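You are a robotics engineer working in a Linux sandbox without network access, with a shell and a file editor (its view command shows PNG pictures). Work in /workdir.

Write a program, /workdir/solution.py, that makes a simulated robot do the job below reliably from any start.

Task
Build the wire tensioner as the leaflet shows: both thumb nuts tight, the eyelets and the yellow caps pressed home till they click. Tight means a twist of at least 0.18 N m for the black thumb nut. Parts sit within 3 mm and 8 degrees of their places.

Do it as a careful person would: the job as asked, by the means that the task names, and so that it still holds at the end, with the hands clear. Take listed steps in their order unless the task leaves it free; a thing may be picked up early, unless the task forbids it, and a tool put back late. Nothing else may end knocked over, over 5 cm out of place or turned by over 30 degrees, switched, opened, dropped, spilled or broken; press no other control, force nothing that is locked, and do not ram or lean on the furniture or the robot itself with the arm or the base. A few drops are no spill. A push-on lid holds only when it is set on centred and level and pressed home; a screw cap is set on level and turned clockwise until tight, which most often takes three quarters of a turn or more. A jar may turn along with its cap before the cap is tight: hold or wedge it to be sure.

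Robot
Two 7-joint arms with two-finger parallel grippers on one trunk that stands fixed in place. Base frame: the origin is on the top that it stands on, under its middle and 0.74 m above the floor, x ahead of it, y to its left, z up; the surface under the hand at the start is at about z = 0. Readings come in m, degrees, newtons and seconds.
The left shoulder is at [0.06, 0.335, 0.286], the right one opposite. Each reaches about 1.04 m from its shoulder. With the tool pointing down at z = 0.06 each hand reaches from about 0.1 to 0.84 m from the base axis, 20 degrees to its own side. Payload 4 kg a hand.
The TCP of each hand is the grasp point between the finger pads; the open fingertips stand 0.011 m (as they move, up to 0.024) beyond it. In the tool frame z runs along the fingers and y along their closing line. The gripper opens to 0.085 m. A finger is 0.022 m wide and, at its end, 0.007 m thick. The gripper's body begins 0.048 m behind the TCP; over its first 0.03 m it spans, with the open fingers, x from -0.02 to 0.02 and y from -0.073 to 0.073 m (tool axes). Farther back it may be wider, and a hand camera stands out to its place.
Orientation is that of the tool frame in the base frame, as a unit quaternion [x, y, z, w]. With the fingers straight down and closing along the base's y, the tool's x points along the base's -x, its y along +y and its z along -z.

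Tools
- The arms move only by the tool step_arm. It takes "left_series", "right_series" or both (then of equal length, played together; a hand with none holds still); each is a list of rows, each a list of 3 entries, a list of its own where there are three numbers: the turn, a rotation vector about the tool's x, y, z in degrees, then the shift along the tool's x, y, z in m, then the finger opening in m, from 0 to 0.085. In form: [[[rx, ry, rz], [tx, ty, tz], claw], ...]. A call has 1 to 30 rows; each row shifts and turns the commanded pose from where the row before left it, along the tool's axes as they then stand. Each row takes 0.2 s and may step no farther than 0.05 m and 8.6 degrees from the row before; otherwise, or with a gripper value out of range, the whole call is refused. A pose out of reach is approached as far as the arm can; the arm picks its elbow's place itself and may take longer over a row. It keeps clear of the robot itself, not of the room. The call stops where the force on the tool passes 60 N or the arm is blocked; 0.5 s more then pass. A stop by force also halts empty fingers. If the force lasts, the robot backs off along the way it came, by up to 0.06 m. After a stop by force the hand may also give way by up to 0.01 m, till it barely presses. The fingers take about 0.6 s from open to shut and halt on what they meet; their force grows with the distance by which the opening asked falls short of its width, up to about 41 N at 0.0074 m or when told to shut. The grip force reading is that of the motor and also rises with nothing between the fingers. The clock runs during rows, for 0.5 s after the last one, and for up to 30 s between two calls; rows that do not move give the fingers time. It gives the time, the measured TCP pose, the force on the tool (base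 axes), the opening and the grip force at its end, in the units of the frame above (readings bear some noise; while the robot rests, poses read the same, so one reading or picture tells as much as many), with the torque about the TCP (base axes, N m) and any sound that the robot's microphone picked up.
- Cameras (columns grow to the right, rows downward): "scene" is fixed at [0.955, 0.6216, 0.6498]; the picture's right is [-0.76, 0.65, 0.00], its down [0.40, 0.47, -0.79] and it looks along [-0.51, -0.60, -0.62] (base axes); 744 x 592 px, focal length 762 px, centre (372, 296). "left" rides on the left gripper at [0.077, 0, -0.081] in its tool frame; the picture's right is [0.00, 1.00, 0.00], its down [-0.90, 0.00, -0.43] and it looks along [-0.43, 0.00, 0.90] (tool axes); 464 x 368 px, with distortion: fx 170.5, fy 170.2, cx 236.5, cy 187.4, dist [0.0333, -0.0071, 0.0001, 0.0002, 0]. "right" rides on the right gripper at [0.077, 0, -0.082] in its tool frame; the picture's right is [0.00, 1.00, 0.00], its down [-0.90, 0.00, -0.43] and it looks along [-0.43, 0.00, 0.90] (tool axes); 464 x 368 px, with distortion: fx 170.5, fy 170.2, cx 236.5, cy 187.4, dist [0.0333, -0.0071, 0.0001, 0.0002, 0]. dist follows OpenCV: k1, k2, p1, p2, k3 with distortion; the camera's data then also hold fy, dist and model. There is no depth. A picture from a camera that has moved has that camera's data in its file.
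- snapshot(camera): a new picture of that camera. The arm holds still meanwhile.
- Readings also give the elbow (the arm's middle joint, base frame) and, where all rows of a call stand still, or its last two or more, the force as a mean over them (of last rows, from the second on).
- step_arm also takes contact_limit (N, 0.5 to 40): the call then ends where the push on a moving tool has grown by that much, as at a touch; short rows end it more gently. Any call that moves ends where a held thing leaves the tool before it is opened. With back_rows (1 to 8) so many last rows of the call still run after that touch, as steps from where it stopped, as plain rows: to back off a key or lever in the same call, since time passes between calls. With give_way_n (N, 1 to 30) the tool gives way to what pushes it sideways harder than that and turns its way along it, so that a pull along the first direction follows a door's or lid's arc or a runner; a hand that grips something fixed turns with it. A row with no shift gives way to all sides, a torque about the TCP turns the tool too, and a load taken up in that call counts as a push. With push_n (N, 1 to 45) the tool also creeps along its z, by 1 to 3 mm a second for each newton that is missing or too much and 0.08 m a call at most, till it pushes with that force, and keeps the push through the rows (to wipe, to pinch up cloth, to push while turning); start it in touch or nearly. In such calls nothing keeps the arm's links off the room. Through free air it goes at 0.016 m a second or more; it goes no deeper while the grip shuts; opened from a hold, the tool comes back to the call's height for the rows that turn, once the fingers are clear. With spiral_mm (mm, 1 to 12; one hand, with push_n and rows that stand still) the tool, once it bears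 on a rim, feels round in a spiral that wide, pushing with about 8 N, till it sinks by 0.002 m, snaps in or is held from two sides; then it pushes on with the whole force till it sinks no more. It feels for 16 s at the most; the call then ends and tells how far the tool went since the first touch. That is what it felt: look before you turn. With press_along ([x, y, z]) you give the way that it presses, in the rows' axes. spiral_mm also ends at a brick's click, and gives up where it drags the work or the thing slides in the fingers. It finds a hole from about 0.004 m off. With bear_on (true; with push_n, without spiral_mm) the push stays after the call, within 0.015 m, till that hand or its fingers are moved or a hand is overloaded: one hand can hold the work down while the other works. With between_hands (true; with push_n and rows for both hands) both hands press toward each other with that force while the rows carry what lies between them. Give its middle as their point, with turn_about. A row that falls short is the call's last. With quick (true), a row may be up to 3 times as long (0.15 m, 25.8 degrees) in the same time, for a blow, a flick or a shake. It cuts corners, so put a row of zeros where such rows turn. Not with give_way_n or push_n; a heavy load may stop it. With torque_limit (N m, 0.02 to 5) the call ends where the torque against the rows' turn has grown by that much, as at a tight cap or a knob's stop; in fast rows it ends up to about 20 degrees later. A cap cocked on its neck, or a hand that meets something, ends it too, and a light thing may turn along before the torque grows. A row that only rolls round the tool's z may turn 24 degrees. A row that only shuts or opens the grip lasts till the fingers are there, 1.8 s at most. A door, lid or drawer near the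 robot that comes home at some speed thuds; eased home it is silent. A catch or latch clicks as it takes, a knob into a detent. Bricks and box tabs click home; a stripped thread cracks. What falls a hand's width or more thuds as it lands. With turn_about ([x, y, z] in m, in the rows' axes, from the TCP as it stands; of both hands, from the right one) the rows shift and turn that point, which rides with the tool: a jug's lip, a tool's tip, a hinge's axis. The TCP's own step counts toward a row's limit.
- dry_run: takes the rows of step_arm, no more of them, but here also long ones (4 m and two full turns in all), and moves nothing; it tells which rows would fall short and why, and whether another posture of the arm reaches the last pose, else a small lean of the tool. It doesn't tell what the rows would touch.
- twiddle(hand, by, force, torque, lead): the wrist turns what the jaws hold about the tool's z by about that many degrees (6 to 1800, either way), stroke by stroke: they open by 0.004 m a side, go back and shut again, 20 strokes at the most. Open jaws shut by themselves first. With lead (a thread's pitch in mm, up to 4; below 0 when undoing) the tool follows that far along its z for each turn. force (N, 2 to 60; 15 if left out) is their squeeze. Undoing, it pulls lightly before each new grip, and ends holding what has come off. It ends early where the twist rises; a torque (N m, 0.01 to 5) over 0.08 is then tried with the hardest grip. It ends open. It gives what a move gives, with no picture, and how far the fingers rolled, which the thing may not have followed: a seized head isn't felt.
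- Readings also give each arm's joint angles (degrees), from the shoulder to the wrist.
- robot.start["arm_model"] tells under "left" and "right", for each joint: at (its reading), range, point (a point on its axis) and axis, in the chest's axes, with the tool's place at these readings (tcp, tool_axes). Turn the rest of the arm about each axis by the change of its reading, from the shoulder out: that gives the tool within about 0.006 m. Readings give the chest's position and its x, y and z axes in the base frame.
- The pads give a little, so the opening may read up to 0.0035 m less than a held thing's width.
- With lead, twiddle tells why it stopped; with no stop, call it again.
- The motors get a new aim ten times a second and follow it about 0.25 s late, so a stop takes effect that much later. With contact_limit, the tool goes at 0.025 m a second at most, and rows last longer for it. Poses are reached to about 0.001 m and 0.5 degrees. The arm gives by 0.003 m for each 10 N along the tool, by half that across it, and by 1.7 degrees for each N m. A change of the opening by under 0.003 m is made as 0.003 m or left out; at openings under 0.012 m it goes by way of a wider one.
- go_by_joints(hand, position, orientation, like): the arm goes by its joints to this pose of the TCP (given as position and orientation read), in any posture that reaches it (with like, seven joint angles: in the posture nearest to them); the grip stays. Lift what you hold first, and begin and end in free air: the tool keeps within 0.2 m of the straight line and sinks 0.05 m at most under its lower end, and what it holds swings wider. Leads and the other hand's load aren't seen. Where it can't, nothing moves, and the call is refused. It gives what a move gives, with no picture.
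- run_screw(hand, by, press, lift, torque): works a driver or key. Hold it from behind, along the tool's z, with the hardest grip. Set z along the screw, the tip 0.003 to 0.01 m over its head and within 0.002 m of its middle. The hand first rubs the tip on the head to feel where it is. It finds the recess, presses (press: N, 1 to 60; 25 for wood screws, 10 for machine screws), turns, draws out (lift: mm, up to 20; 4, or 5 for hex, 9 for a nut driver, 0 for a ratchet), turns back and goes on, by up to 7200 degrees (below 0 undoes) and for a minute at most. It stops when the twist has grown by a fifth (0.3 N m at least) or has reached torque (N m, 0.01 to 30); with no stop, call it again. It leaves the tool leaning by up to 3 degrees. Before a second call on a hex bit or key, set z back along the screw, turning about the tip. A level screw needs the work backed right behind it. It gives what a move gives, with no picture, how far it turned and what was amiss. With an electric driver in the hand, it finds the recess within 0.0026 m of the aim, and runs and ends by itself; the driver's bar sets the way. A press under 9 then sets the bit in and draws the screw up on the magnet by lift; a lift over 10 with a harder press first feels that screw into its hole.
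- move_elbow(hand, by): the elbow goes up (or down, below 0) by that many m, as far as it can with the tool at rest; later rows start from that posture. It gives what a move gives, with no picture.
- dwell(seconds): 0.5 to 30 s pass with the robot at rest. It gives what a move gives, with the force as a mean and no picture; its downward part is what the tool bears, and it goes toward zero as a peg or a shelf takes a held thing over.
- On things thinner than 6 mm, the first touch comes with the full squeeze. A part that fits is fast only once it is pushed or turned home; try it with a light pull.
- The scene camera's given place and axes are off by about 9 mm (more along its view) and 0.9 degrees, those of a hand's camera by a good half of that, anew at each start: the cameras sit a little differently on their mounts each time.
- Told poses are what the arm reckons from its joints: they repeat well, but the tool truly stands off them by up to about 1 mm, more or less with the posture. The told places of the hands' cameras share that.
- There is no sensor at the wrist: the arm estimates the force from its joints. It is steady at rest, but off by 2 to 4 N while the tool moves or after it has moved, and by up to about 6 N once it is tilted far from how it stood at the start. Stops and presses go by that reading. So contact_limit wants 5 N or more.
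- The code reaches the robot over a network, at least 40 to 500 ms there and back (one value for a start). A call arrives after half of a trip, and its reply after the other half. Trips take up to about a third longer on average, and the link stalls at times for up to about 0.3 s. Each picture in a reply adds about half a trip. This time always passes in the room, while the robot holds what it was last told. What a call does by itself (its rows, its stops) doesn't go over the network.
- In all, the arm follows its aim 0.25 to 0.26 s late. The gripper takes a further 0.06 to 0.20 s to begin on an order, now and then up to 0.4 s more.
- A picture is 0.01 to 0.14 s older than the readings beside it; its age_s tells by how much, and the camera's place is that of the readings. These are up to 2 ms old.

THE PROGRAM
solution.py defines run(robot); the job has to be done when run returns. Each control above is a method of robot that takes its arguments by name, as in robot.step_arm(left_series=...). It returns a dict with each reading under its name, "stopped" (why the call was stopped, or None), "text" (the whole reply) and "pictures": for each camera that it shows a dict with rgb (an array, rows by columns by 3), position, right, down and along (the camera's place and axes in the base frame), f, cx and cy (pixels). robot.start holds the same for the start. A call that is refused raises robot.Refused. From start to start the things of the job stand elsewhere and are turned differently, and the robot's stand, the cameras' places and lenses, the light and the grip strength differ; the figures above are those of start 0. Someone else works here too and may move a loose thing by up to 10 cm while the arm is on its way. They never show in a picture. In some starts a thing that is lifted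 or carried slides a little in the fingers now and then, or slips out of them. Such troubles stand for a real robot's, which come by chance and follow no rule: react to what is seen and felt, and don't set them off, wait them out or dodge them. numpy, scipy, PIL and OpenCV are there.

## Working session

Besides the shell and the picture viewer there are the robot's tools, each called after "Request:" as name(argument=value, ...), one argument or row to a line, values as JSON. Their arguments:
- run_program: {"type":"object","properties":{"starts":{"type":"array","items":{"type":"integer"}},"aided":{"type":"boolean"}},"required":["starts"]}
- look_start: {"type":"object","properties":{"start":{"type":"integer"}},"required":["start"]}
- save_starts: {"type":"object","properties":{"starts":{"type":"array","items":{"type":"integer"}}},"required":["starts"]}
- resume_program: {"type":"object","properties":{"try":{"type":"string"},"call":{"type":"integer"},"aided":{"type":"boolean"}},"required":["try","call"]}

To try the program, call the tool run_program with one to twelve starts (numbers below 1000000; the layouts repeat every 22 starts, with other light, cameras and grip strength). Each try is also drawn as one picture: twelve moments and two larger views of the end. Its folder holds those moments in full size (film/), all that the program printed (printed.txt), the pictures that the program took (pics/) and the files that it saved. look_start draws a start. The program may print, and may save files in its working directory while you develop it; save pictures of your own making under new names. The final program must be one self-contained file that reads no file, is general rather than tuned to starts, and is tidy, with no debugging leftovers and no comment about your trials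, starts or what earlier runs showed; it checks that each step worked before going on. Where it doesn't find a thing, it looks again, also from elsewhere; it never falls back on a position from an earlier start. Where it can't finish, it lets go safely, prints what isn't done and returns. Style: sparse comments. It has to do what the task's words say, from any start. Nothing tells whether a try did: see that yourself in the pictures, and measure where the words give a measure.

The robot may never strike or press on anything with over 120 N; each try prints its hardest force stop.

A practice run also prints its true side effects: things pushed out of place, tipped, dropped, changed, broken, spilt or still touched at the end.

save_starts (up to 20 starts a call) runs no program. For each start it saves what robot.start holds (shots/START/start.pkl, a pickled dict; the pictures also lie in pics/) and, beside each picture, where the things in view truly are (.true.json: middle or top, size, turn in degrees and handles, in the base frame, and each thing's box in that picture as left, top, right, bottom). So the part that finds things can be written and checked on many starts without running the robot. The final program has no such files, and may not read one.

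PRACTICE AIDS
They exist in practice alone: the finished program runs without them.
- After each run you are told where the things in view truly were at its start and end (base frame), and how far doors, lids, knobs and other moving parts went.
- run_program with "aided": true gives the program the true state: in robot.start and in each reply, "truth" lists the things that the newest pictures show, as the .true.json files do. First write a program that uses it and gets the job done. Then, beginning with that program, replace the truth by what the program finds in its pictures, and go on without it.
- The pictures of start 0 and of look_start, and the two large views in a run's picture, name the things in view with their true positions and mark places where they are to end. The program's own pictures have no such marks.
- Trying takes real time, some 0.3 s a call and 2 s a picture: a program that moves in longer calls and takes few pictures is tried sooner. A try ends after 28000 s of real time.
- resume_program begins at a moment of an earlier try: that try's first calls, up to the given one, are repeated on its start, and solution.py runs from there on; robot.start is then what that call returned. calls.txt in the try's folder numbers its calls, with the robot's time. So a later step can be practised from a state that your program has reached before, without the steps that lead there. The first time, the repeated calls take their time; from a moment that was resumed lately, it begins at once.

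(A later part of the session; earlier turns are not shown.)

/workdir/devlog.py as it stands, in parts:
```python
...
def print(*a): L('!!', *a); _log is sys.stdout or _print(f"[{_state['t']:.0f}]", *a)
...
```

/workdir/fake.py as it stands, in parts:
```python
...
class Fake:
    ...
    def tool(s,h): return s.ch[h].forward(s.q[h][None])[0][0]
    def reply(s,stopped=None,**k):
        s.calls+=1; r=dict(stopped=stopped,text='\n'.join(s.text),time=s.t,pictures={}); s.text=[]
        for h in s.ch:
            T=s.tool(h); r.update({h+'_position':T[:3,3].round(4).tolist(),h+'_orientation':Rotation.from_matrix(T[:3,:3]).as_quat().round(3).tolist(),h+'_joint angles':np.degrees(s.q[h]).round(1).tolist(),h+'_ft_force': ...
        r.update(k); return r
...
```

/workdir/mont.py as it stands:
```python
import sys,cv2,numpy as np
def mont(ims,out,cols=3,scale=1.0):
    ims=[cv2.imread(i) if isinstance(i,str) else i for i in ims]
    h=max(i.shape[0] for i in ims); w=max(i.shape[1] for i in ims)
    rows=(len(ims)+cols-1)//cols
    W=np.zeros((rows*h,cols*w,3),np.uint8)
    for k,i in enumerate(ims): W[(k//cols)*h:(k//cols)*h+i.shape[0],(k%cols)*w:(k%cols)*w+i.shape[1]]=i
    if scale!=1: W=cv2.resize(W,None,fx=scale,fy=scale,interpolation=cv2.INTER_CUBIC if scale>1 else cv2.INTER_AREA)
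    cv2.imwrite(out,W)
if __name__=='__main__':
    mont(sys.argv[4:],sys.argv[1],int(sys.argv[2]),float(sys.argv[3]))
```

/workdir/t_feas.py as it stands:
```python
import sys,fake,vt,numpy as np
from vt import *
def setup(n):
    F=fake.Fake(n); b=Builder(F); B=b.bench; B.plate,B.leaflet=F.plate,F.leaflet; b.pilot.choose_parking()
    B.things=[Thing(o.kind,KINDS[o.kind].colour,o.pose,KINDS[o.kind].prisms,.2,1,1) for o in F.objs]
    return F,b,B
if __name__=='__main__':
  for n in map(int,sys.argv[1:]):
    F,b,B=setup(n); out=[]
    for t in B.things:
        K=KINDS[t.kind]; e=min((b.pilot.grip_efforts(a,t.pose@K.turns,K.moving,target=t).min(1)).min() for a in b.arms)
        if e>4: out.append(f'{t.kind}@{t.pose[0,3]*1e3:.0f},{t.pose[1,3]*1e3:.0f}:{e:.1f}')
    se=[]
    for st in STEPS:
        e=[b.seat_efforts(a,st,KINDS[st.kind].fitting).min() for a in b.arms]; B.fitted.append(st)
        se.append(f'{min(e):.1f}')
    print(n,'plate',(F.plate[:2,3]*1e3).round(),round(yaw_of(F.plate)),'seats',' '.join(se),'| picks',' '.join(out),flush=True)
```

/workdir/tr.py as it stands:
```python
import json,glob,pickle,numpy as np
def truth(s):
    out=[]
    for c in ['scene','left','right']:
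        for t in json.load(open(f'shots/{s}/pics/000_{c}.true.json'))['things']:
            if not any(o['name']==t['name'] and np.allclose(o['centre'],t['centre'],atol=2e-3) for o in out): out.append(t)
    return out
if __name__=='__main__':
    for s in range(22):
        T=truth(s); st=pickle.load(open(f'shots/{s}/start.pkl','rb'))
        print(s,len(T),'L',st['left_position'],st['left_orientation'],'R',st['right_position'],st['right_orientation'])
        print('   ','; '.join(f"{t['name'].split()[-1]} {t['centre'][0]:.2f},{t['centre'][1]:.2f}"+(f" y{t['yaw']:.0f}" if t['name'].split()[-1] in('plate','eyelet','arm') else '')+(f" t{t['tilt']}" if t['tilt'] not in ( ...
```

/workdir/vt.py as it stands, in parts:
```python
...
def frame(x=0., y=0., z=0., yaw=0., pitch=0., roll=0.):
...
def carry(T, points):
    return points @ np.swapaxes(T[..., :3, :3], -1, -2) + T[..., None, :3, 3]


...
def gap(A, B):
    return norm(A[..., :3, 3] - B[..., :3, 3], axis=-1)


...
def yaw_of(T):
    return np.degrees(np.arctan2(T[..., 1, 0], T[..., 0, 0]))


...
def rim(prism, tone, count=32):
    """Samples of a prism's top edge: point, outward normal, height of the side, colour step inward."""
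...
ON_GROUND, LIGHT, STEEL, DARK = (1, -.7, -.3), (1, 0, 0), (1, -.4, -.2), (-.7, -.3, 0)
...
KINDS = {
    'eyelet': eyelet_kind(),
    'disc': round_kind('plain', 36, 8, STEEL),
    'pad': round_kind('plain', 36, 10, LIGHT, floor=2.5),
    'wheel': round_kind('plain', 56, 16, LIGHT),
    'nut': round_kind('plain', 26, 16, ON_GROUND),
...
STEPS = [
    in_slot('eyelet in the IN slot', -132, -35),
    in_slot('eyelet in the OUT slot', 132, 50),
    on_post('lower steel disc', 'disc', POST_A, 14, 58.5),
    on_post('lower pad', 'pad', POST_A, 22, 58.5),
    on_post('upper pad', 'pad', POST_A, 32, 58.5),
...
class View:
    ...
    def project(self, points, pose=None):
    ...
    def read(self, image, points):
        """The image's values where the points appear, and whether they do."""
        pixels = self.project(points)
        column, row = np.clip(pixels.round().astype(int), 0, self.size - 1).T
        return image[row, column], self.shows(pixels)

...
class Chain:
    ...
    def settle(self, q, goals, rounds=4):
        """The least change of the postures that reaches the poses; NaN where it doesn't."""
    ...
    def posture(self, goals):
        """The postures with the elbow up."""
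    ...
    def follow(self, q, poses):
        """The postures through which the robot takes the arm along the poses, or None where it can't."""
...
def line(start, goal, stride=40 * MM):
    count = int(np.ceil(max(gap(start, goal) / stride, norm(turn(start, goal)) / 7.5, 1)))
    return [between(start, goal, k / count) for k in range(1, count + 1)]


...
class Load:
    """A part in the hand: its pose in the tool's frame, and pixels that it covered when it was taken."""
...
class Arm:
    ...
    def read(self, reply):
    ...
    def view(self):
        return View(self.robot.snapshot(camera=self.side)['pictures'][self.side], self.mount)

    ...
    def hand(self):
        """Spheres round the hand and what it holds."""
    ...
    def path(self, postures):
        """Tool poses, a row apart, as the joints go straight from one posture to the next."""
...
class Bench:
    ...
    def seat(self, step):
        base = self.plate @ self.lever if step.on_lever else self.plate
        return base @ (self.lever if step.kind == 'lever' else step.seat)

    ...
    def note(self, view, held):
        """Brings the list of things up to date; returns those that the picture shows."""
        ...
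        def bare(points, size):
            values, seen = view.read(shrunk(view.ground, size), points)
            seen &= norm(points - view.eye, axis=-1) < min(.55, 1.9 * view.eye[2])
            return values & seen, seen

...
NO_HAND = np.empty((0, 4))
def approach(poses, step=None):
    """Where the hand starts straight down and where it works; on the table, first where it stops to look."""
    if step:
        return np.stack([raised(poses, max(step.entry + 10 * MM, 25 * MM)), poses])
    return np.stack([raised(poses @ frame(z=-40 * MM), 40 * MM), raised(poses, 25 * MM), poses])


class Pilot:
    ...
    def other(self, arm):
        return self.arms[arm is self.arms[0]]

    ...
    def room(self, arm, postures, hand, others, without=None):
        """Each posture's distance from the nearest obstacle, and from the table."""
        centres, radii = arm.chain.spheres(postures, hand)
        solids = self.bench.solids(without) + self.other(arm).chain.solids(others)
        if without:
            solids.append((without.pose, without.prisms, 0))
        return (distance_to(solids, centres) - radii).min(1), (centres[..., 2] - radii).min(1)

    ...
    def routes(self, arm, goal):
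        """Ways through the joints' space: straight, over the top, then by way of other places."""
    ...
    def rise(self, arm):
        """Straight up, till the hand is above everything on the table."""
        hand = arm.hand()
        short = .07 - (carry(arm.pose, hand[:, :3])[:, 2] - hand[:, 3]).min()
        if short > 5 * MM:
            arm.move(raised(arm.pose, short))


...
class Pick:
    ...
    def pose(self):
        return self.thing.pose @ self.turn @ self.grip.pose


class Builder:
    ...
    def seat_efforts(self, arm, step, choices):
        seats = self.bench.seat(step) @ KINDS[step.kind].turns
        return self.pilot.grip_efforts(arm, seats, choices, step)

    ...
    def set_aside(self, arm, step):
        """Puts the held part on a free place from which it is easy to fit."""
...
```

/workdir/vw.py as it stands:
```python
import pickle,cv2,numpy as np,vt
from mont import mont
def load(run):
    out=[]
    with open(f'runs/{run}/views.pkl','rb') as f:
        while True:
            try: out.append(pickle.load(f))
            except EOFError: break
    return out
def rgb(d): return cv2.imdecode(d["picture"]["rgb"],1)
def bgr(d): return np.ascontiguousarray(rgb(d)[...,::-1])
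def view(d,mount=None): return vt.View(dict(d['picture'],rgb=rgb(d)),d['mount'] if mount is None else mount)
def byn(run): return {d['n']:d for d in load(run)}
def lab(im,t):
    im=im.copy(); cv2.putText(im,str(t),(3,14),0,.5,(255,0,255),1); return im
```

View /workdir/runs/023_start3/film.png

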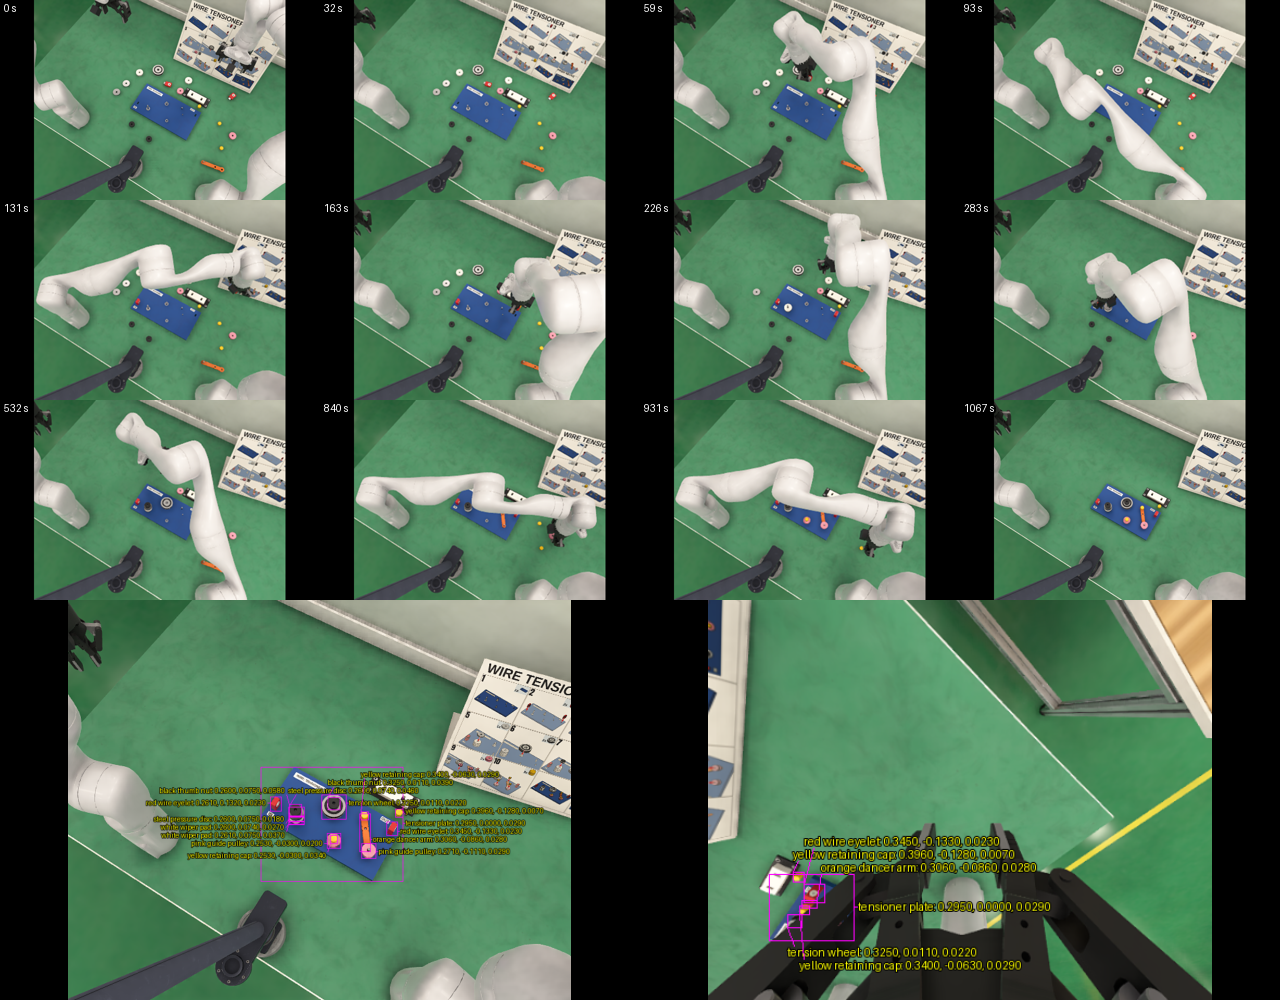

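```bash
cd /workdir; cat > t_rep.py <<'EOF'
import sys,fake,vt,numpy as np,cv2
from vt import *
from vw import *
from t_feas import setup
F,b,B=setup(3); B.things=[]
V=load('023_start3')
for d in V:
    if d['n']>466: break
    if d['n']<20: continue
    v=view(d); B.note(v,[])
    for t in B.things:
        if gap(t.pose,frame(.41,-.11))<.06 and t.seen_from==gap(t.pose,v.pose) or gap(t.pose,frame(.41,-.11))<.06 and abs(t.seen_from-gap(t.pose,v.pose))<.004 and not t.kind: print(d['n'],t.kind,t.colour,(t.pose[:3,3]*1e3).round(),round(yaw_of(t.pose)),(t.prisms[0]*1e3).round(),round(t.seen_from,2))
B.fitted=STEPS[:14]
near=[t for t in B.things if gap(t.pose,frame(.41,-.11))<.09]
for t in near: print('END',t.kind,t.colour,(t.pose[:3,3]*1e3).round(),round(yaw_of(t.pose)),(t.prisms[0]*1e3).round(),round(t.seen_from,2))
best=min(V,key=lambda d:gap(view(d).pose,frame(.41,-.11,.12)) if d['n']>300 else 9)
v=view(best); im=bgr(best); S=3; im=cv2.resize(im,None,fx=S,fy=S,interpolation=cv2.INTER_CUBIC)
for t in near:
    for z in (0,1):
        p=rim(t.prisms[0],LIGHT,60)[:,:3]*(1,1,z)
        for q in v.project(carry(t.pose,p)): cv2.circle(im,tuple(((q+.5)*S).astype(int)),1,(255,0,255) if z else (0,255,255),-1)
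c=(v.project(np.array([[.41,-.11,0]]))[0]*S).astype(int); cv2.imwrite('v/h.png',im[max(c[1]-250,0):c[1]+250,max(c[0]-300,0):c[0]+300]); print(best['n'])
EOF
python t_rep.py
```

```text
96 None plain [430. -94.   0.] 0 [ 0.  0. 24. 67.  0.  0. 22.] 0.3
100 None plain [429. -94.   0.] 0 [ 0.  0. 26. 67.  0.  0. 22.] 0.24
103 None plain [429. -92.   0.] 90 [ 0.  0. 64. 25.  0.  0. 22.] 0.23
118 None plain [428. -93.   0.] 89 [ 0.  0. 65. 25.  0.  0. 22.] 0.23
220 None plain [429. -91.   0.] 89 [ 0.  0. 67. 24.  0.  0. 22.] 0.27
229 None plain [429. -91.   0.] 90 [ 0.  0. 66. 24.  0.  0. 22.] 0.27
268 None plain [429. -99.   0.] 89 [ 0.  0. 72. 24.  0.  0. 22.] 0.3
274 None plain [429. -97.   0.] 90 [ 0.  0. 72. 24.  0.  0. 22.] 0.3
283 None plain [428. -91.   0.] 90 [ 0.  0. 66. 25.  0.  0. 22.] 0.28
294 None plain [429. -89.   0.] 89 [ 0.  0. 69. 25.  0.  0. 22.] 0.28
298 None plain [429. -92.   0.] 90 [ 0.  0. 65. 25.  0.  0. 22.] 0.31
305 None plain [429. -89.   0.] 90 [ 0.  0. 68. 24.  0.  0. 22.] 0.28
381 None plain [430. -92.   0.] 89 [ 0.  0. 64. 25.  0.  0. 22.] 0.23
387 None plain [431. -92.   0.] 89 [ 0.  0. 64. 25.  0.  0. 22.] 0.23
389 None plain [430. -92.   0.] 89 [ 0.  0. 64. 25.  0.  0. 22.] 0.23
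448 None plain [431. -96.   0.] 89 [ 0.  0. 64. 24.  0.  0. 22.] 0.22
464 None plain [430. -96.   0.] 89 [ 0.  0. 64. 24.  0.  0. 22.] 0.22
END cap yellow [ 397. -128.    0.] 0 [ 0.  0.  0.  0.  8.  0. 14.] 0.21
END None plain [430. -96.   0.] 89 [ 0.  0. 64. 24.  0.  0. 22.] 0.22
END eyelet red [ 337. -136.   12.] -180 [-4.  0. 16. 11.  0.  0. 12.] 0.2
375
```

View /workdir/v/h.png

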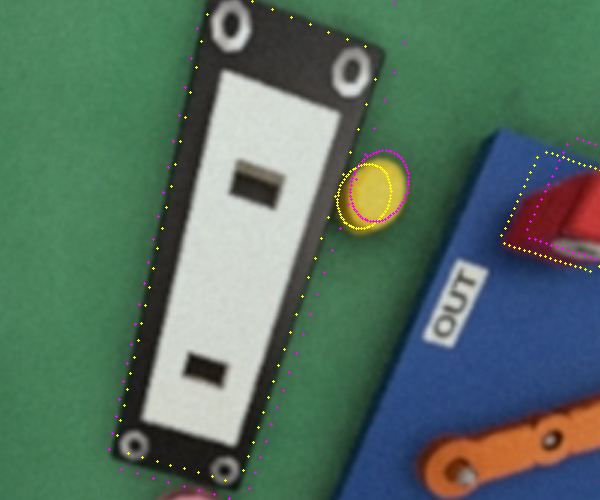

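```bash
cd /workdir; grep -h "!!" runs/023_start*/log.txt | sed 's/.*!! //' | sort | uniq -c | sort -rn | cut -c1-100; grep -B6 "no clear way" runs/023_start{10,2,0,12}/log.txt | cut -d/ -f2- | cut -c1-250 | head -70
```

```text
     16 found no cap that can be taken and fitted
     15 the eyelet in the OUT slot does not go on
     12 found no eyelet that can be taken and fitted
      5 the tensioner is built
      4 the thumb nut over the wheel is not tight
      4 no clear way for the left arm
      3 the free place is taken
      3 the fingers missed the eyelet
      3 the eyelet needs another grip
      2 the eyelet is not where it was
      2 the disc slipped out of the fingers
      1 the wheel has slid in the fingers
      1 the right hand did not get there: out of reach
      1 the eyelet in the IN slot has not stayed on
      1 the eyelet in the IN slot does not go on
      1 that is no cap
      1 not done: eyelet in the OUT slot, lower steel disc, lower pad, upper pad, upper steel disc, 
      1 not done: eyelet in the IN slot, eyelet in the OUT slot, lower steel disc, lower pad, upper 
      1 not done: cap on the dancer arm
      1 no clear way for the right arm
023_start10/log.txt-[66 105s]   flew right (187,135,97 h165 t-40) [93, 48, -7, 90, 45, 68, 39]
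023_start10/log.txt-[68 106s]   flew right (213,130,52 h164 t-40) [91, 53, -5, 92, 48, 63, 36]
023_start10/log.txt-[69 109s]     feel free [-0.2  0.1  0.2] F 1.8
023_start10/log.txt-[72 111s]   took (227.3,125.7,0.0 y-15.7) s0.87 op 22.0 in hand [-0.2  0.   0.4]
023_start10/log.txt-[73 118s]   flew right (660,-1,117 h1 t15) [41, 52, 20, 64, -12, 53, -23]
023_start10/log.txt-[74 118s]     plate (549.3,-56.8,-0.7 y0.8) [([0.55, -0.055], 0.0)] uncovered 0 lever 
023_start10/log.txt:[74 118s] !! no clear way for the right arm
--
023_start10/log.txt-[84 137s]   flew left (357,-80,99 h31 t-35) [33, 49, -4, 82, -32, 67, -50]
023_start10/log.txt-[86 139s]   flew left (339,-93,53 h30 t-35) [35, 53, -5, 85, -33, 61, -47]
023_start10/log.txt-[87 141s]     feel free [-0.3 -0.2  0.5] F 0.7
023_start10/log.txt-[90 144s]   took (327.1,-100.4,0.0 y-149.9) s0.91 op 22.0 in hand [0.7 0.  0.4]
023_start10/log.txt-[91 147s]   flew left (659,-6,116 h1 t15) [38, 52, 10, 62, 0, 53, -33]
023_start10/log.txt-[92 147s]     plate (550.0,-55.7,0.3 y0.1) [([0.55, -0.055], 0.0)] uncovered 0 lever 
023_start10/log.txt:[92 147s] !! no clear way for the left arm
--
023_start10/log.txt-[399 915s] STEP pulley on the dancer arm real 1426
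023_start10/log.txt-[399 915s]   pick left pulley (910.9,-11.3,0.0 y0.0) (904,-4,26 h-45 t45) aside e5.2 s1.00 w0.96
023_start10/log.txt-[400 918s]   flew left (883,16,95 h-45 t45) [5, 72, -27, 42, -2, 30, 41]
023_start10/log.txt-[402 920s]   flew left (904,-3,49 h-44 t45) [9, 81, -26, 28, -2, 35, 41]
023_start10/log.txt-[403 922s]     feel free [0.8 0.3 0.4] F -0.1
023_start10/log.txt-[405 924s]   took (911.8,-11.0,0.0 y0.0) s1.00 op 32.0 in hand [-0.5  0.   0.2]
023_start10/log.txt:[405 924s] !! no clear way for the left arm
--
023_start2/log.txt-[107 151s]   flew left (426,125,99 h45 t-35) [13, 44, 6, 95, -34, 69, -32]
023_start2/log.txt-[109 152s]   flew left (408,108,53 h44 t-35) [14, 48, 4, 98, -36, 62, -30]
023_start2/log.txt-[110 154s]     feel free [-0.3  0.4  0.3] F -1.7
023_start2/log.txt-[113 157s]   took (398.5,98.3,0.0 y-136.0) s0.91 op 22.0 in hand [0.1 0.  0.5]
023_start2/log.txt-[114 159s]   flew left (661,-6,118 h-0 t15) [39, 52, 14, 62, -4, 53, -29]
023_start2/log.txt-[115 159s]     plate (549.4,-53.2,1.0 y-0.8) [([0.55, -0.055], 0.0)] uncovered 0 lever 
023_start2/log.txt:[115 159s] !! no clear way for the left arm
--
023_start0/log.txt-[36 67s]     feel touch [-0.5 -0.9  0.9] F -1.5
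023_start0/log.txt-[36 67s]     let go, part at (199.5,-101.0,-0.1 y29.9)
023_start0/log.txt-[39 70s]   flew right (220,-89,103 h30 t-30) [44, 36, -5, 108, -7, 65, -14]
023_start0/log.txt-[40 70s]   aside (220,-89,103 h30 t-30)
023_start0/log.txt-[40 70s]   pick left eyelet (200.5,-100.2,0.0 y29.0) (187,-108,25 h29 t50) direct e3.3 s0.78 w0.91
023_start0/log.txt-[41 74s]   flew right (390,-335,329 h0 t-0) [10, 3, 12, 100, -1, 78, 2]
023_start0/log.txt:[41 74s] !! no clear way for the left arm
```

```bash
cd /workdir; cat > t_way.py <<'EOF'
import sys,fake,vt,numpy as np
from vt import *
from t_feas import setup
def why(p,arm,goal,onward,n=6):
    others=p.other(arm).joints
    print(' goal posture',np.degrees(arm.chain.posture(goal[None])[0]).round(), 'end', np.degrees(arm.chain.posture(onward[-1][None])[0]).round() if onward else '')
    for k,route in enumerate(p.routes(arm,goal)):
        if k>=n: break
        if not np.isfinite(route).all(): print('  nan'); continue
        poses=arm.path(route); q=arm.joints; bad=None; T=[q]
        for i,pose in enumerate(poses+onward):
            t=arm.chain.follow(q,[pose]) 
            q2=arm.chain.settle(q[None],pose,3)[0]
            if t is None: bad=(i,len(poses),np.degrees(q2).round()); break
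            q=q2; T.append(q)
        if bad: print('  follow',*bad); continue
        T=np.array(T); a,b=p.room(arm,T[:len(poses)+1],arm.hand(),others)
        print('  room',(a*1e3).round(),(b*1e3).round(),'limbs',(p.room(arm,T[len(poses):],NO_HAND,others)[0]*1e3).round(),np.degrees(q).round())
def place(b,side,q):
    F=b.robot; F.q[side]=np.radians(q); F.cmd[side]=F.tool(side); arm=b.arms[side=='right']; arm.read(F.reply()); return arm
def park(b,side):
    arm=b.arms[side=='right']; place(b,side,np.degrees(arm.chain.posture(arm.parking[None])[0]))
if __name__=='__main__':
    F,b,B=setup(10); park(b,'right'); arm=place(b,'left',[38,52,10,62,0,53,-33]); K=KINDS['eyelet']; g=K.fitting[5]; arm.load=Load('eyelet',g,inv(g.pose),.022); B.fitted=STEPS[:1]
    e=b.seat_efforts(arm,STEPS[1],[g])[0]; print(e); above,seated=approach(B.seat(STEPS[1])@K.turns[e.argmin()]@g.pose,STEPS[1]); why(b.pilot,arm,above,line(above,seated))
    print('pulley'); arm=place(b,'left',[9,78,-26,31,-2,35,41]); B.things=[t for t in B.things if t.pose[0,3]<.85]; K=KINDS['pulley']; g=K.moving[6]; arm.load=Load('pulley',g,inv(g.pose),.032)
    b.pilot.rise(arm); print(np.degrees(arm.joints).round())
    fly=b.pilot.fly
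    def f(arm,goal,onward): print(goal.round(3)); why(b.pilot,arm,goal,onward); raise SystemExit
    b.pilot.fly=f; B.bare[:]=True; B.footholds+=[t.pose[:2,3] for t in B.things]
    try: b.set_aside(arm,STEPS[11])
    except SystemExit: pass
    print('0'); F,b,B=setup(0); place(b,'right',[10,3,12,100,-1,78,2]); park(b,'left'); arm=b.arms[0]; arm.claw=.035; B.things=[t for t in B.things if t.kind!='eyelet']
    P=frame(.2005,-.1002,0,29)@KINDS['eyelet'].fitting[1].pose; why(b.pilot,arm,approach(P)[0],[])
EOF
python t_way.py; sed -n 38,46p runs/023_start0/log.txt | cut -c1-200
```

```text
[       inf 2.94842306]
 goal posture [  44.   56.   -0.   99.  117.   39. -152.] end [  44.   59.   -0.   98.  119.   41. -155.]
  follow 8 10 [ 74.  69.  56.  97.  19.  -1. -82.]
  follow 11 16 [ 74.  61.  55.  97.  25.   3. -83.]
  follow 14 20 [ 75.  52.  53.  99.  33.   2. -84.]
  follow 18 23 [ 74.  51.  51.  97.  37.   6. -87.]
  follow 18 21 [  75.   62.   53.  100.   36.    6. -104.]
  follow 22 25 [  74.   64.   55.  100.   34.    3. -102.]
pulley
[  9.  76. -26.  31.  -2.  37.  40.]
[[-0.612 -0.5   -0.612  0.358]
 [-0.354  0.866 -0.354 -0.081]
 [ 0.707  0.    -0.707  0.094]
 [ 0.     0.     0.     1.   ]]
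 goal posture [ 32.  55.   0.  78. -40.  76. 139.] end 
  room [22. 22. 22. 22. 22. 22. 23. 23. 23. 23. 23. 23.  7.  9. 22. 22. 22.] [70. 68. 67. 66. 65. 64. 63. 63. 62. 62. 62. 62. 62. 63. 64. 65. 66.] limbs [22.] [  7.  68. -53.  77.   6.  66. 105.]
  room [22. 22. 22. 22. 22. 22. 22. 23. 23. 23. 23. 24. 24. 24. 24. 24. 24. 24.
 24. 23. 23. 23. 22.] [ 70.  95. 120. 120. 118. 117. 116. 115. 114. 113. 113. 112. 112. 112.
 112. 112. 113. 114. 115. 116. 116.  91.  66.] limbs [22.] [  7.  67. -52.  77.   4.  66. 106.]
  room [22. 22. 22. 22. 22. 22. 22. 23. 23. 23. 23. 24. 24. 24. 25. 25. 25. 26.
 26. 26. 26. 25. 25. 24. 24. 23. 23.] [ 70. 100. 130. 160. 190. 190. 188. 187. 186. 185. 184. 183. 183. 182.
 182. 182. 182. 182. 183. 184. 185. 186. 186. 156. 126.  96.  66.] limbs [23.] [  9.  65. -48.  77.   1.  66. 109.]
  nan
  room [22. 22. 22. 23. 23. 24. 26. 27. 29. 31. 33. 35. 32. 24. 18. 18. 20. 23.
 26. 32. 30. 28. 26. 25. 23. 22.] [ 70.  76.  82.  88.  94. 100. 107. 114. 121. 128. 134. 141. 148. 154.
 160. 160. 149. 139. 130. 120. 111. 102.  93.  84.  75.  66.] limbs [22.] [  8.  66. -50.  77.   3.  66. 107.]
  room [22. 22. 22. 23. 23. 24. 26. 27. 29. 31. 33. 35. 37. 39. 41. 41. 38. 35.
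 33. 30. 28. 25. 24. 23.] [ 70.  76.  81.  87.  92.  98. 104. 111. 118. 125. 132. 140. 147. 154.
 160. 160. 147. 134. 122. 110.  99.  88.  77.  66.] limbs [23.] [  8.  66. -49.  77.   2.  66. 108.]
0
 goal posture [ 101.   57.   -0.   77.   36.   84. -147.] end 
  room [ 55.  54.  52.  50.  49.  46.  44.  42.  41.  39.  38.  36.  35.  34.
  33.  32.  32.  31.  30.  30. -10. -29. -15.  17.] [239. 230. 221. 211. 201. 192. 183. 174. 165. 156. 148. 140. 132. 125.
 119. 113. 107. 101.  96.  92.  87.  84.  80.  77.] limbs [20.] [  96.   58.   -9.   77.   42.   87. -151.]
  room [ 55.  55.  55.  55.  55.  54.  52.  51.  49.  47.  45.  43.  41.  40.
  39.  37.  36.  35.  34.  33.  33.  32.  29. -10. -29. -14.  18.  18.
  17.  17.] [239. 264. 289. 289. 279. 269. 259. 250. 240. 231. 222. 213. 204. 196.
 188. 181. 174. 167. 161. 156. 151. 146. 141. 137. 134. 130. 127. 127.
 102.  77.] limbs [20.] [  93.   59.  -14.   77.   46.   90. -153.]
  room [ 55.  55.  55.  56.  56.  56.  55.  55.  54.  52.  51.  49.  47.  46.
  44.  42.  41.  40.  39.  37.  36.  36.  35.  34.  27. -12. -28. -12.
  19.  19.  17.  16.  16.  17.] [239. 269. 299. 330. 359. 359. 348. 337. 327. 317. 307. 297. 288. 279.
 271. 262. 254. 248. 241. 235. 229. 223. 219. 214. 210. 206. 203. 200.
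 197. 197. 166. 137. 107.  77.] limbs [20.] [  90.   60.  -20.   77.   49.   92. -155.]
  room [ 55.  55.  55.  55.  55.  56.  56.  56.  55.  55.  54.  53.  52.  50.
  49.  47.  46.  44.  43.  42.  41.  40.  39.  38.  37.  36.  24. -13.
 -28. -10.  21.  21.  16.  13.  12.  12.  14.  17.] [239. 272. 305. 340. 367. 368. 368. 368. 367. 367. 366. 365. 364. 362.
 361. 359. 351. 343. 335. 328. 321. 314. 309. 303. 299. 294. 290. 286.
 283. 280. 277. 277. 244. 210. 176. 143. 109.  77.] limbs [20.] [  89.   60.  -22.   77.   50.   93. -156.]
  room [ 55.  54.  53.  52.  52.  51.  49.  48.  47.  46.  45.  44.  43.  43.
  41.  40.  38.  37.  36.  34.  33.  32.  31.   5. -27. -18.  17.] [239. 236. 233. 229. 225. 221. 217. 213. 208. 204. 199. 194. 189. 189.
 178. 167. 155. 145. 135. 125. 116. 107. 100.  93.  87.  81.  77.] limbs [20.] [  97.   58.   -7.   77.   41.   86. -150.]
  room [ 55.  54.  54.  53.  52.  52.  51.  50.  49.  48.  47.  46.  45.  44.
  43.  43.  43.  41.  39.  37.  35.  34.  32.  14. -23. -18.  17.] [239. 237. 234. 231. 228. 225. 222. 219. 215. 212. 208. 205. 201. 197.
 193. 189. 189. 174. 160. 145. 132. 119. 108.  98.  90.  83.  77.] limbs [20.] [  97.   58.   -7.   77.   41.   86. -150.]
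[45 84s]     feel free [0.6 0.8 0.3] F -0.5
[47 86s]   took (200.5,-100.2,0.0 y29.4) s0.78 op 22.0 in hand [-0.6  0.   0.7]
[48 88s]   flew right (223,-144,102 h15 t-30) [34, 32, -3, 117, -10, 59, -14]
[50 90s]   flew right (203,-149,53 h15 t-30) [34, 38, -4, 122, -12, 48, -12]
[51 92s]     feel free [0.2 0.1 0.9] F 4.1
[51 92s]     let go, part at (200.2,-150.0,-0.1 y14.9)
[54 97s]   flew right (222,-143,103 h15 t-30) [34, 32, -3, 117, -10, 59, -14]
[55 97s]   aside (222,-143,103 h15 t-30)
[55 97s]   pick left eyelet (200.5,-149.8,0.0 y14.4) (185,-154,25 h14 t50) direct e3.4 s0.80 w0.93
```

```bash
cd /workdir; grep -B5 -A1 "free place is taken" runs/023_start5/log.txt | cut -c1-200; grep -B7 -A12 "disc slipped" runs/023_start3/log.txt | cut -c1-160 | head -60;  grep -B6 -A12 "has slid" runs/023_start*/log.txt | cut -d/ -f2- | cut -c1-160
```

```text
[27 55s]   flew right (509,4,50 h16 t0) [36, 49, -1, 80, 1, 50, -21]
[28 57s]     feel free [0.3 0.5 0.6] F 0.8
[30 60s]   took (513.6,5.3,0.0 y15.2) s0.81 op 22.1 in hand [-0.3  0.   0.4]
[32 66s]     move_elbow {'by': 0.2} (228.6,149.5,104.9 y149.9) F [0.1, 1.6, 1.6] op 0.0221 q [59, 41, -20, 90, 16, 52, 66] []
[32 66s]   flew right (229,150,105 h150 t-0) [59, 41, -20, 90, 16, 52, 66]
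[33 66s] !! the free place is taken
[33 66s] STEP eyelet in the IN slot real 53
[34 68s]   flew right (179,174,106 h165 t0) [64, 42, -22, 87, 18, 54, 74]
[35 68s] !! the free place is taken
[35 68s] STEP eyelet in the IN slot real 56
[36 69s]   flew right (128,174,106 h165 t-0) [69, 41, -22, 90, 18, 53, 68]
[37 69s] !! the free place is taken
[37 69s] STEP eyelet in the IN slot real 58
[174 244s]     height -0.9
[174 244s] STEP upper steel disc real 266
[174 244s]   pick right disc (256.7,254.3,0.0 y0.0) (257,254,24 h75 t0) direct e1.3 s1.00 w0.52
[176 246s]   flew right (257,254,106 h75 t0) [72, 52, 1, 63, 0, 65, 4]
[178 248s]   flew right (257,255,49 h75 t0) [72, 56, 2, 66, -2, 59, 5]
[179 250s]     feel free [ 0.5  0.2 -0.6] F 2.4
[182 252s]     step_arm {} (256.6,255.0,96.2 y75.1) F [0.3, -0.2, 1.5] op 0.0 q  ['stopped in row 2 (right hand): the held thing left the tool']
[182 252s] !! the disc slipped out of the fingers
[182 252s] STEP upper steel disc real 272
[183 255s]   flew right (153,197,260 h80 t-0) [79, 33, -1, 70, 1, 77, 0]
[184 255s]   pick right disc (249.4,256.7,0.0 y0.0) (249,257,24 h75 t0) direct e1.3 s1.00 w0.76
[185 257s]   flew right (249,256,106 h75 t0) [72, 52, 1, 63, -1, 65, 4]
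[187 258s]   flew right (250,256,49 h75 t-0) [72, 56, 1, 66, -1, 59, 4]
[188 261s]     feel free [-0.3 -0.5  0.5] F 3.0
[191 264s]     step_arm {} (249.8,256.1,97.3 y75.0) F [0.0, 0.9, 0.9] op 0.0 q  ['stopped in row 2 (right hand): the held thing left the tool']
[191 264s] !! the disc slipped out of the fingers
[191 264s] STEP upper steel disc real 282
[192 266s]   flew right (153,196,260 h80 t0) [79, 33, -2, 70, 1, 77, -1]
[193 266s]   pick right disc (256.0,258.3,0.0 y0.0) (256,258,24 h75 t0) direct e1.3 s1.00 w0.75
[194 268s]   flew right (256,259,104 h75 t-0) [72, 53, 0, 61, -1, 66, 4]
[196 269s]   flew right (256,258,49 h75 t-0) [72, 56, 1, 64, 0, 60, 4]
[197 271s]     feel free [ 0.1 -0.5  0.3] F 2.3
[200 274s]   took (256.8,258.4,0.0 y0.0) s1.00 op 36.0 in hand [0.3 0.  0.5]
[201 275s]   flew right (258,75,148 h60 t0) [66, 29, 4, 100, -2, 51, -1]
[202 275s]     plate (294.9,-0.4,-0.0 y-89.8) [([0.295, 0.0], -90.0)] uncovered 2 lever 
[203 277s]   flew right (259,74,93 h60 t0) [66, 34, 3, 103, -3, 43, -1]
[207 281s]     feel touch [0.4 0.4 1.6] F 5.3
[207 281s]     threaded True [ 0.6  0.1 -0.4] rest 0.0 entry 16.5
023_start2/log.txt-[257 354s]   flew right (491,144,100 h45 t-0) [40, 58, -21, 54, 18, 71, -12]
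023_start2/log.txt-[259 355s]   flew right (492,144,46 h45 t0) [40, 61, -20, 57, 19, 64, -13]
023_start2/log.txt-[260 357s]     feel free [-0.9  0.7  0.3] F -0.2
023_start2/log.txt-[263 360s]   took (490.6,145.6,0.0 y0.0) s1.00 op 54.8 in hand [0.1 0.  0.5]
023_start2/log.txt-[264 362s]   flew right (539,-24,125 h30 t0) [22, 46, -19, 75, 15, 62, -13]
023_start2/log.txt-[265 362s]     plate (550.2,-55.2,0.1 y-0.2) [([0.55, -0.055], 0.0)] uncovered 136 lever 
023_start2/log.txt:[265 362s] !! the wheel has slid in the fingers
023_start2/log.txt-[265 362s] STEP tension wheel real 419
023_start2/log.txt-[266 364s]   flew right (450,101,102 h45 t0) [37, 50, -21, 73, 18, 61, -15]
023_start2/log.txt-[268 366s]   flew right (449,99,47 h45 t-0) [38, 54, -20, 75, 19, 55, -16]
023_start2/log.txt-[269 369s]     feel touch [-0.3 -0.9  5.9] F 0.5
023_start2/log.txt-[270 370s]     feel touch [-0.3 -0.7  5.9] F 0.7
023_start2/log.txt-[270 370s]     let go, part at (449.6,99.2,4.9 y44.9)
023_start2/log.txt-[273 373s]   flew right (450,99,101 h45 t0) [37, 49, -20, 73, 18, 60, -15]
023_start2/log.txt-[274 373s]   aside (450,99,101 h45 t0)
023_start2/log.txt-[274 373s]   pick right wheel (449.6,98.5,0.0 y0.0) (450,99,21 h45 t0) direct e1.0 s1.00 w0.71
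023_start2/log.txt-[275 374s]   flew right (450,99,102 h45 t-0) [38, 49, -20, 73, 18, 61, -15]
023_start2/log.txt-[277 375s]   flew right (449,100,47 h45 t-0) [38, 54, -19, 75, 19, 55, -15]
023_start2/log.txt-[278 378s]     feel free [ 0.3 -0.9  0.1] F 0.3
```

```bash
cd /workdir; cat > t_rep.py <<'EOF'
import sys,fake,vt,numpy as np,cv2
from vt import *
from vw import *
from t_feas import setup
F,b,B=setup(5); print([(t.kind,(t.pose[:2,3]*1e3).round()) for t in B.things if gap(t.pose,frame(.18,.17))<.12]); B.things=[]
V=byn('023_start5'); ims=[]
for n in (33,35,37):
    d=V[n]; v=view(d); sh=B.note(v,[(d['load'][0],d['pose']@d['load'][1])])
    print(n,[(t.kind,t.colour,(t.pose[:3,3]*1e3).round(),(t.prisms[0]*1e3).round()[2:4]) for t in sh if gap(t.pose,d['pose']@frame(z=.1))<.08]); ims.append(bgr(d))
cv2.imwrite('v/h.png',np.hstack(ims))
EOF
python t_rep.py
```

```text
[('pad', array([109.,  83.]))]
33 [(None, 'plain', array([251., 138.,   0.]), array([13.,  7.]))]
35 [(None, 'plain', array([204., 167.,   0.]), array([11.,  7.]))]
37 [(None, 'plain', array([154., 168.,   0.]), array([11.,  7.]))]
```

View /workdir/v/h.png

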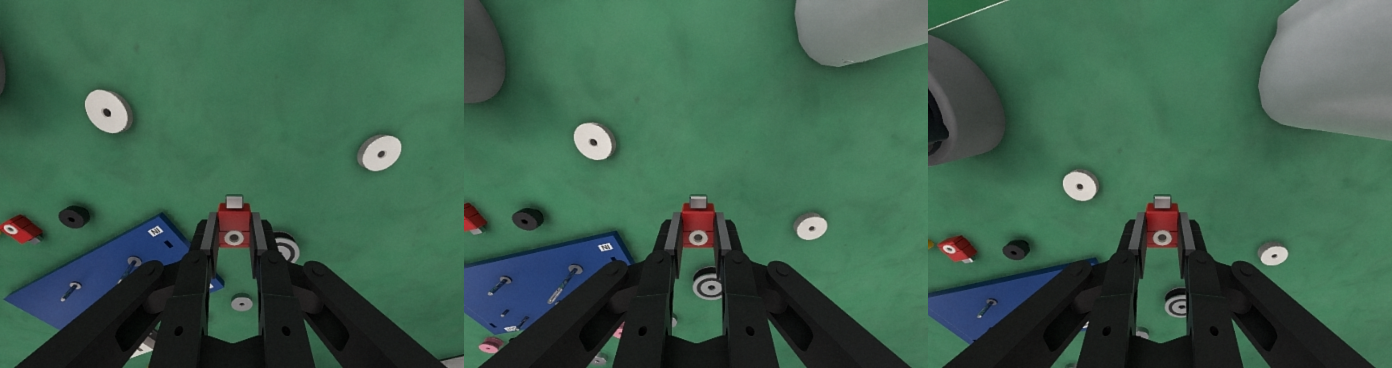

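```bash
cd /workdir; grep -rl "fingers rolled" runs/*/printed.txt runs/*/log.txt | head -3; grep -h "keys\|fingers.rolled'" runs/0[01]*/printed.txt runs/0[01]*/log.txt 2>/dev/null | head -3 | cut -c1-400; awk '/STEP thumb nut over the discs/,/STEP thumb nut over the wheel/' runs/023_start0/log.txt | grep twiddle | cut -c1-260;  sed -n 150,230p fake.py
```

```text
runs/008_start11/printed.txt
runs/009_start11/printed.txt
runs/009_start33/printed.txt
[427 737s]     twiddle {'by': 800} (383.6,78.1,80.1 y-30.4) F [2.6, 0.6, 0.7] op 0.0387 q [60, 43, 14, 90, -12, 49, -72] ['fingers rolled: 800.0', 'strokes: 6']
[428 798s]     twiddle {'by': 800} (383.2,78.3,78.4 y-110.2) F [2.9, -0.3, 0.5] op 0.0384 q [72, 46, 33, 90, -28, 53, -139] ['fingers rolled: 800.0', 'strokes: 6']
[429 864s]     twiddle {'by': 800} (383.7,78.2,76.4 y2.1) F [1.7, -0.1, -1.3] op 0.0384 q [54, 42, 3, 90, -1, 48, -49] ['fingers rolled: 647.0', 'strokes: 6', 'stopped: the twist at the wrist rose to the torque asked for']
[430 876s]     twiddle {'by': 90} (383.6,78.1,75.8 y-14.4) F [1.6, -0.9, 0.3] op 0.0387 q [56, 43, 7, 90, -5, 48, -62] ['fingers rolled: 11.0', 'strokes: 2', 'stopped: the twist at the wrist rose to the torque asked for']
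            if o: d,st,e=s.support(o,N@s.held[h][1])
            elif s.open[h]<.002:
                for x in s.objs:
                    tip=carry(N,np.array([[0,0,.0237]]))[0]; top=x.pose[2,3]+(.02 if x.kind=='eyelet' else .014)
                    if x.step and x.kind in('cap','eyelet') and norm(tip[:2]-x.pose[:2,3])<.012: o,st,d=x,x.step,tip[2]-top
            if d<0:
                s.f[h]=-d/.0003
                if st and o.kind in('cap','eyelet') and not o.home and s.f[h]>25 and not contact_limit and (not s.held[h] or s.rng.random()>.2*s.trouble):
                    o.home,o.step=True,st; s.text.append('heard: snap'); d+=st.rest; o.pose=s.seat(st); s.f[h]=-d/.0003
                N=raised(N,-d)
                if contact_limit or s.f[h]>60: stopped='touch'; s.cmd[h]=N; s.f[h]=0.
            s.q[h]=s.track(h,s.q[h],s.tool(h),N); T=s.tool(h)
            if gap(T,N)>.003: s.text.append('out of reach'); s.cmd[h]=T; s.bad.append((round(s.t),h,'short')); break
            if s.held[h]:
                o=s.held[h][0]; o.pose=T@s.held[h][1]
                if s.trouble and len(rows)>6 and not contact_limit:
                    x=s.rng.random()
                    if x<.004*s.trouble: s.held[h][1]=frame(.002,0,.001)@s.held[h][1]; print('   * slid',o.kind)
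                    elif x<.008*s.trouble: o.pose=s.freeplace(o.pose[:3,3],.05,o); s.held[h]=None; s.open[h]=0.; stopped='the held thing left the tool'; print('   * dropped',o.kind)
            s.check(h)
            if stopped: break
        s.t+=.7; return s.reply(stopped)
    def move_elbow(s,hand,by):
        s.t+=2; ch=s.ch[hand]; T=s.tool(hand); q=s.q[hand]
        while abs(q[2])>.4:
            n=ch.settle((q-np.eye(7)[2]*.05*np.sign(q[2]))[None],T)[0]
            if not (abs(n)<ch.limits[1]).all() or abs(n[2])>abs(q[2])-1e-3: break
            q=n
        s.q[hand]=q; return s.reply()
    def go_by_joints(s,hand,position,orientation,like):
        s.t+=8; s.q[hand]=np.radians(like); s.cmd[hand]=s.tool(hand); print('   * go_by_joints'); return s.reply()
    def twiddle(s,hand,by,lead,torque):
        T=s.tool(hand); o=min((o for o in s.objs if o.kind=='nut'),key=lambda o:gap(o.pose,T)); n=min(by,2160-o.turned); o.turned+=n; s.t+=12+n/15
        if norm(o.pose[:2,3]-T[:2,3])>.002: s.bad.append('twiddle off')
        o.pose=raised(o.pose,-n/360e3); o.home=o.turned>=2160; s.cmd[hand]=raised(T,-n/360e3); s.q[hand]=s.track(hand,s.q[hand],T,s.cmd[hand]); s.open[hand]=.0385
        return s.reply('the twist at the wrist rose to the torque asked for' if n<by else None)
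if __name__=='__main__':
    import os
    trouble=float(os.environ.get('TROUBLE',0))
    if os.environ.get('LOG'): exec(open('devlog.py').read().replace("open('log.txt','w',buffering=1)","sys.stdout"),vt.__dict__)
    for n in map(int,sys.argv[1:]):
        t0=time.time(); F=Fake(n,trouble); print('== start',n,flush=True)
        vt.run(F)
        print('   RESULT',n,'ok' if all(o.step and (o.home or not o.step.rest) for o in F.objs) else 'FAILED','t',round(F.t),'calls',F.calls,'pics',F.pics,'cpu',round(time.time()-t0),[min((b for b in F.bad if b[1:3]==k),key=lambda b:b[-1]) for k in {b[1:3] for b in F.bad}],flush=True)
```

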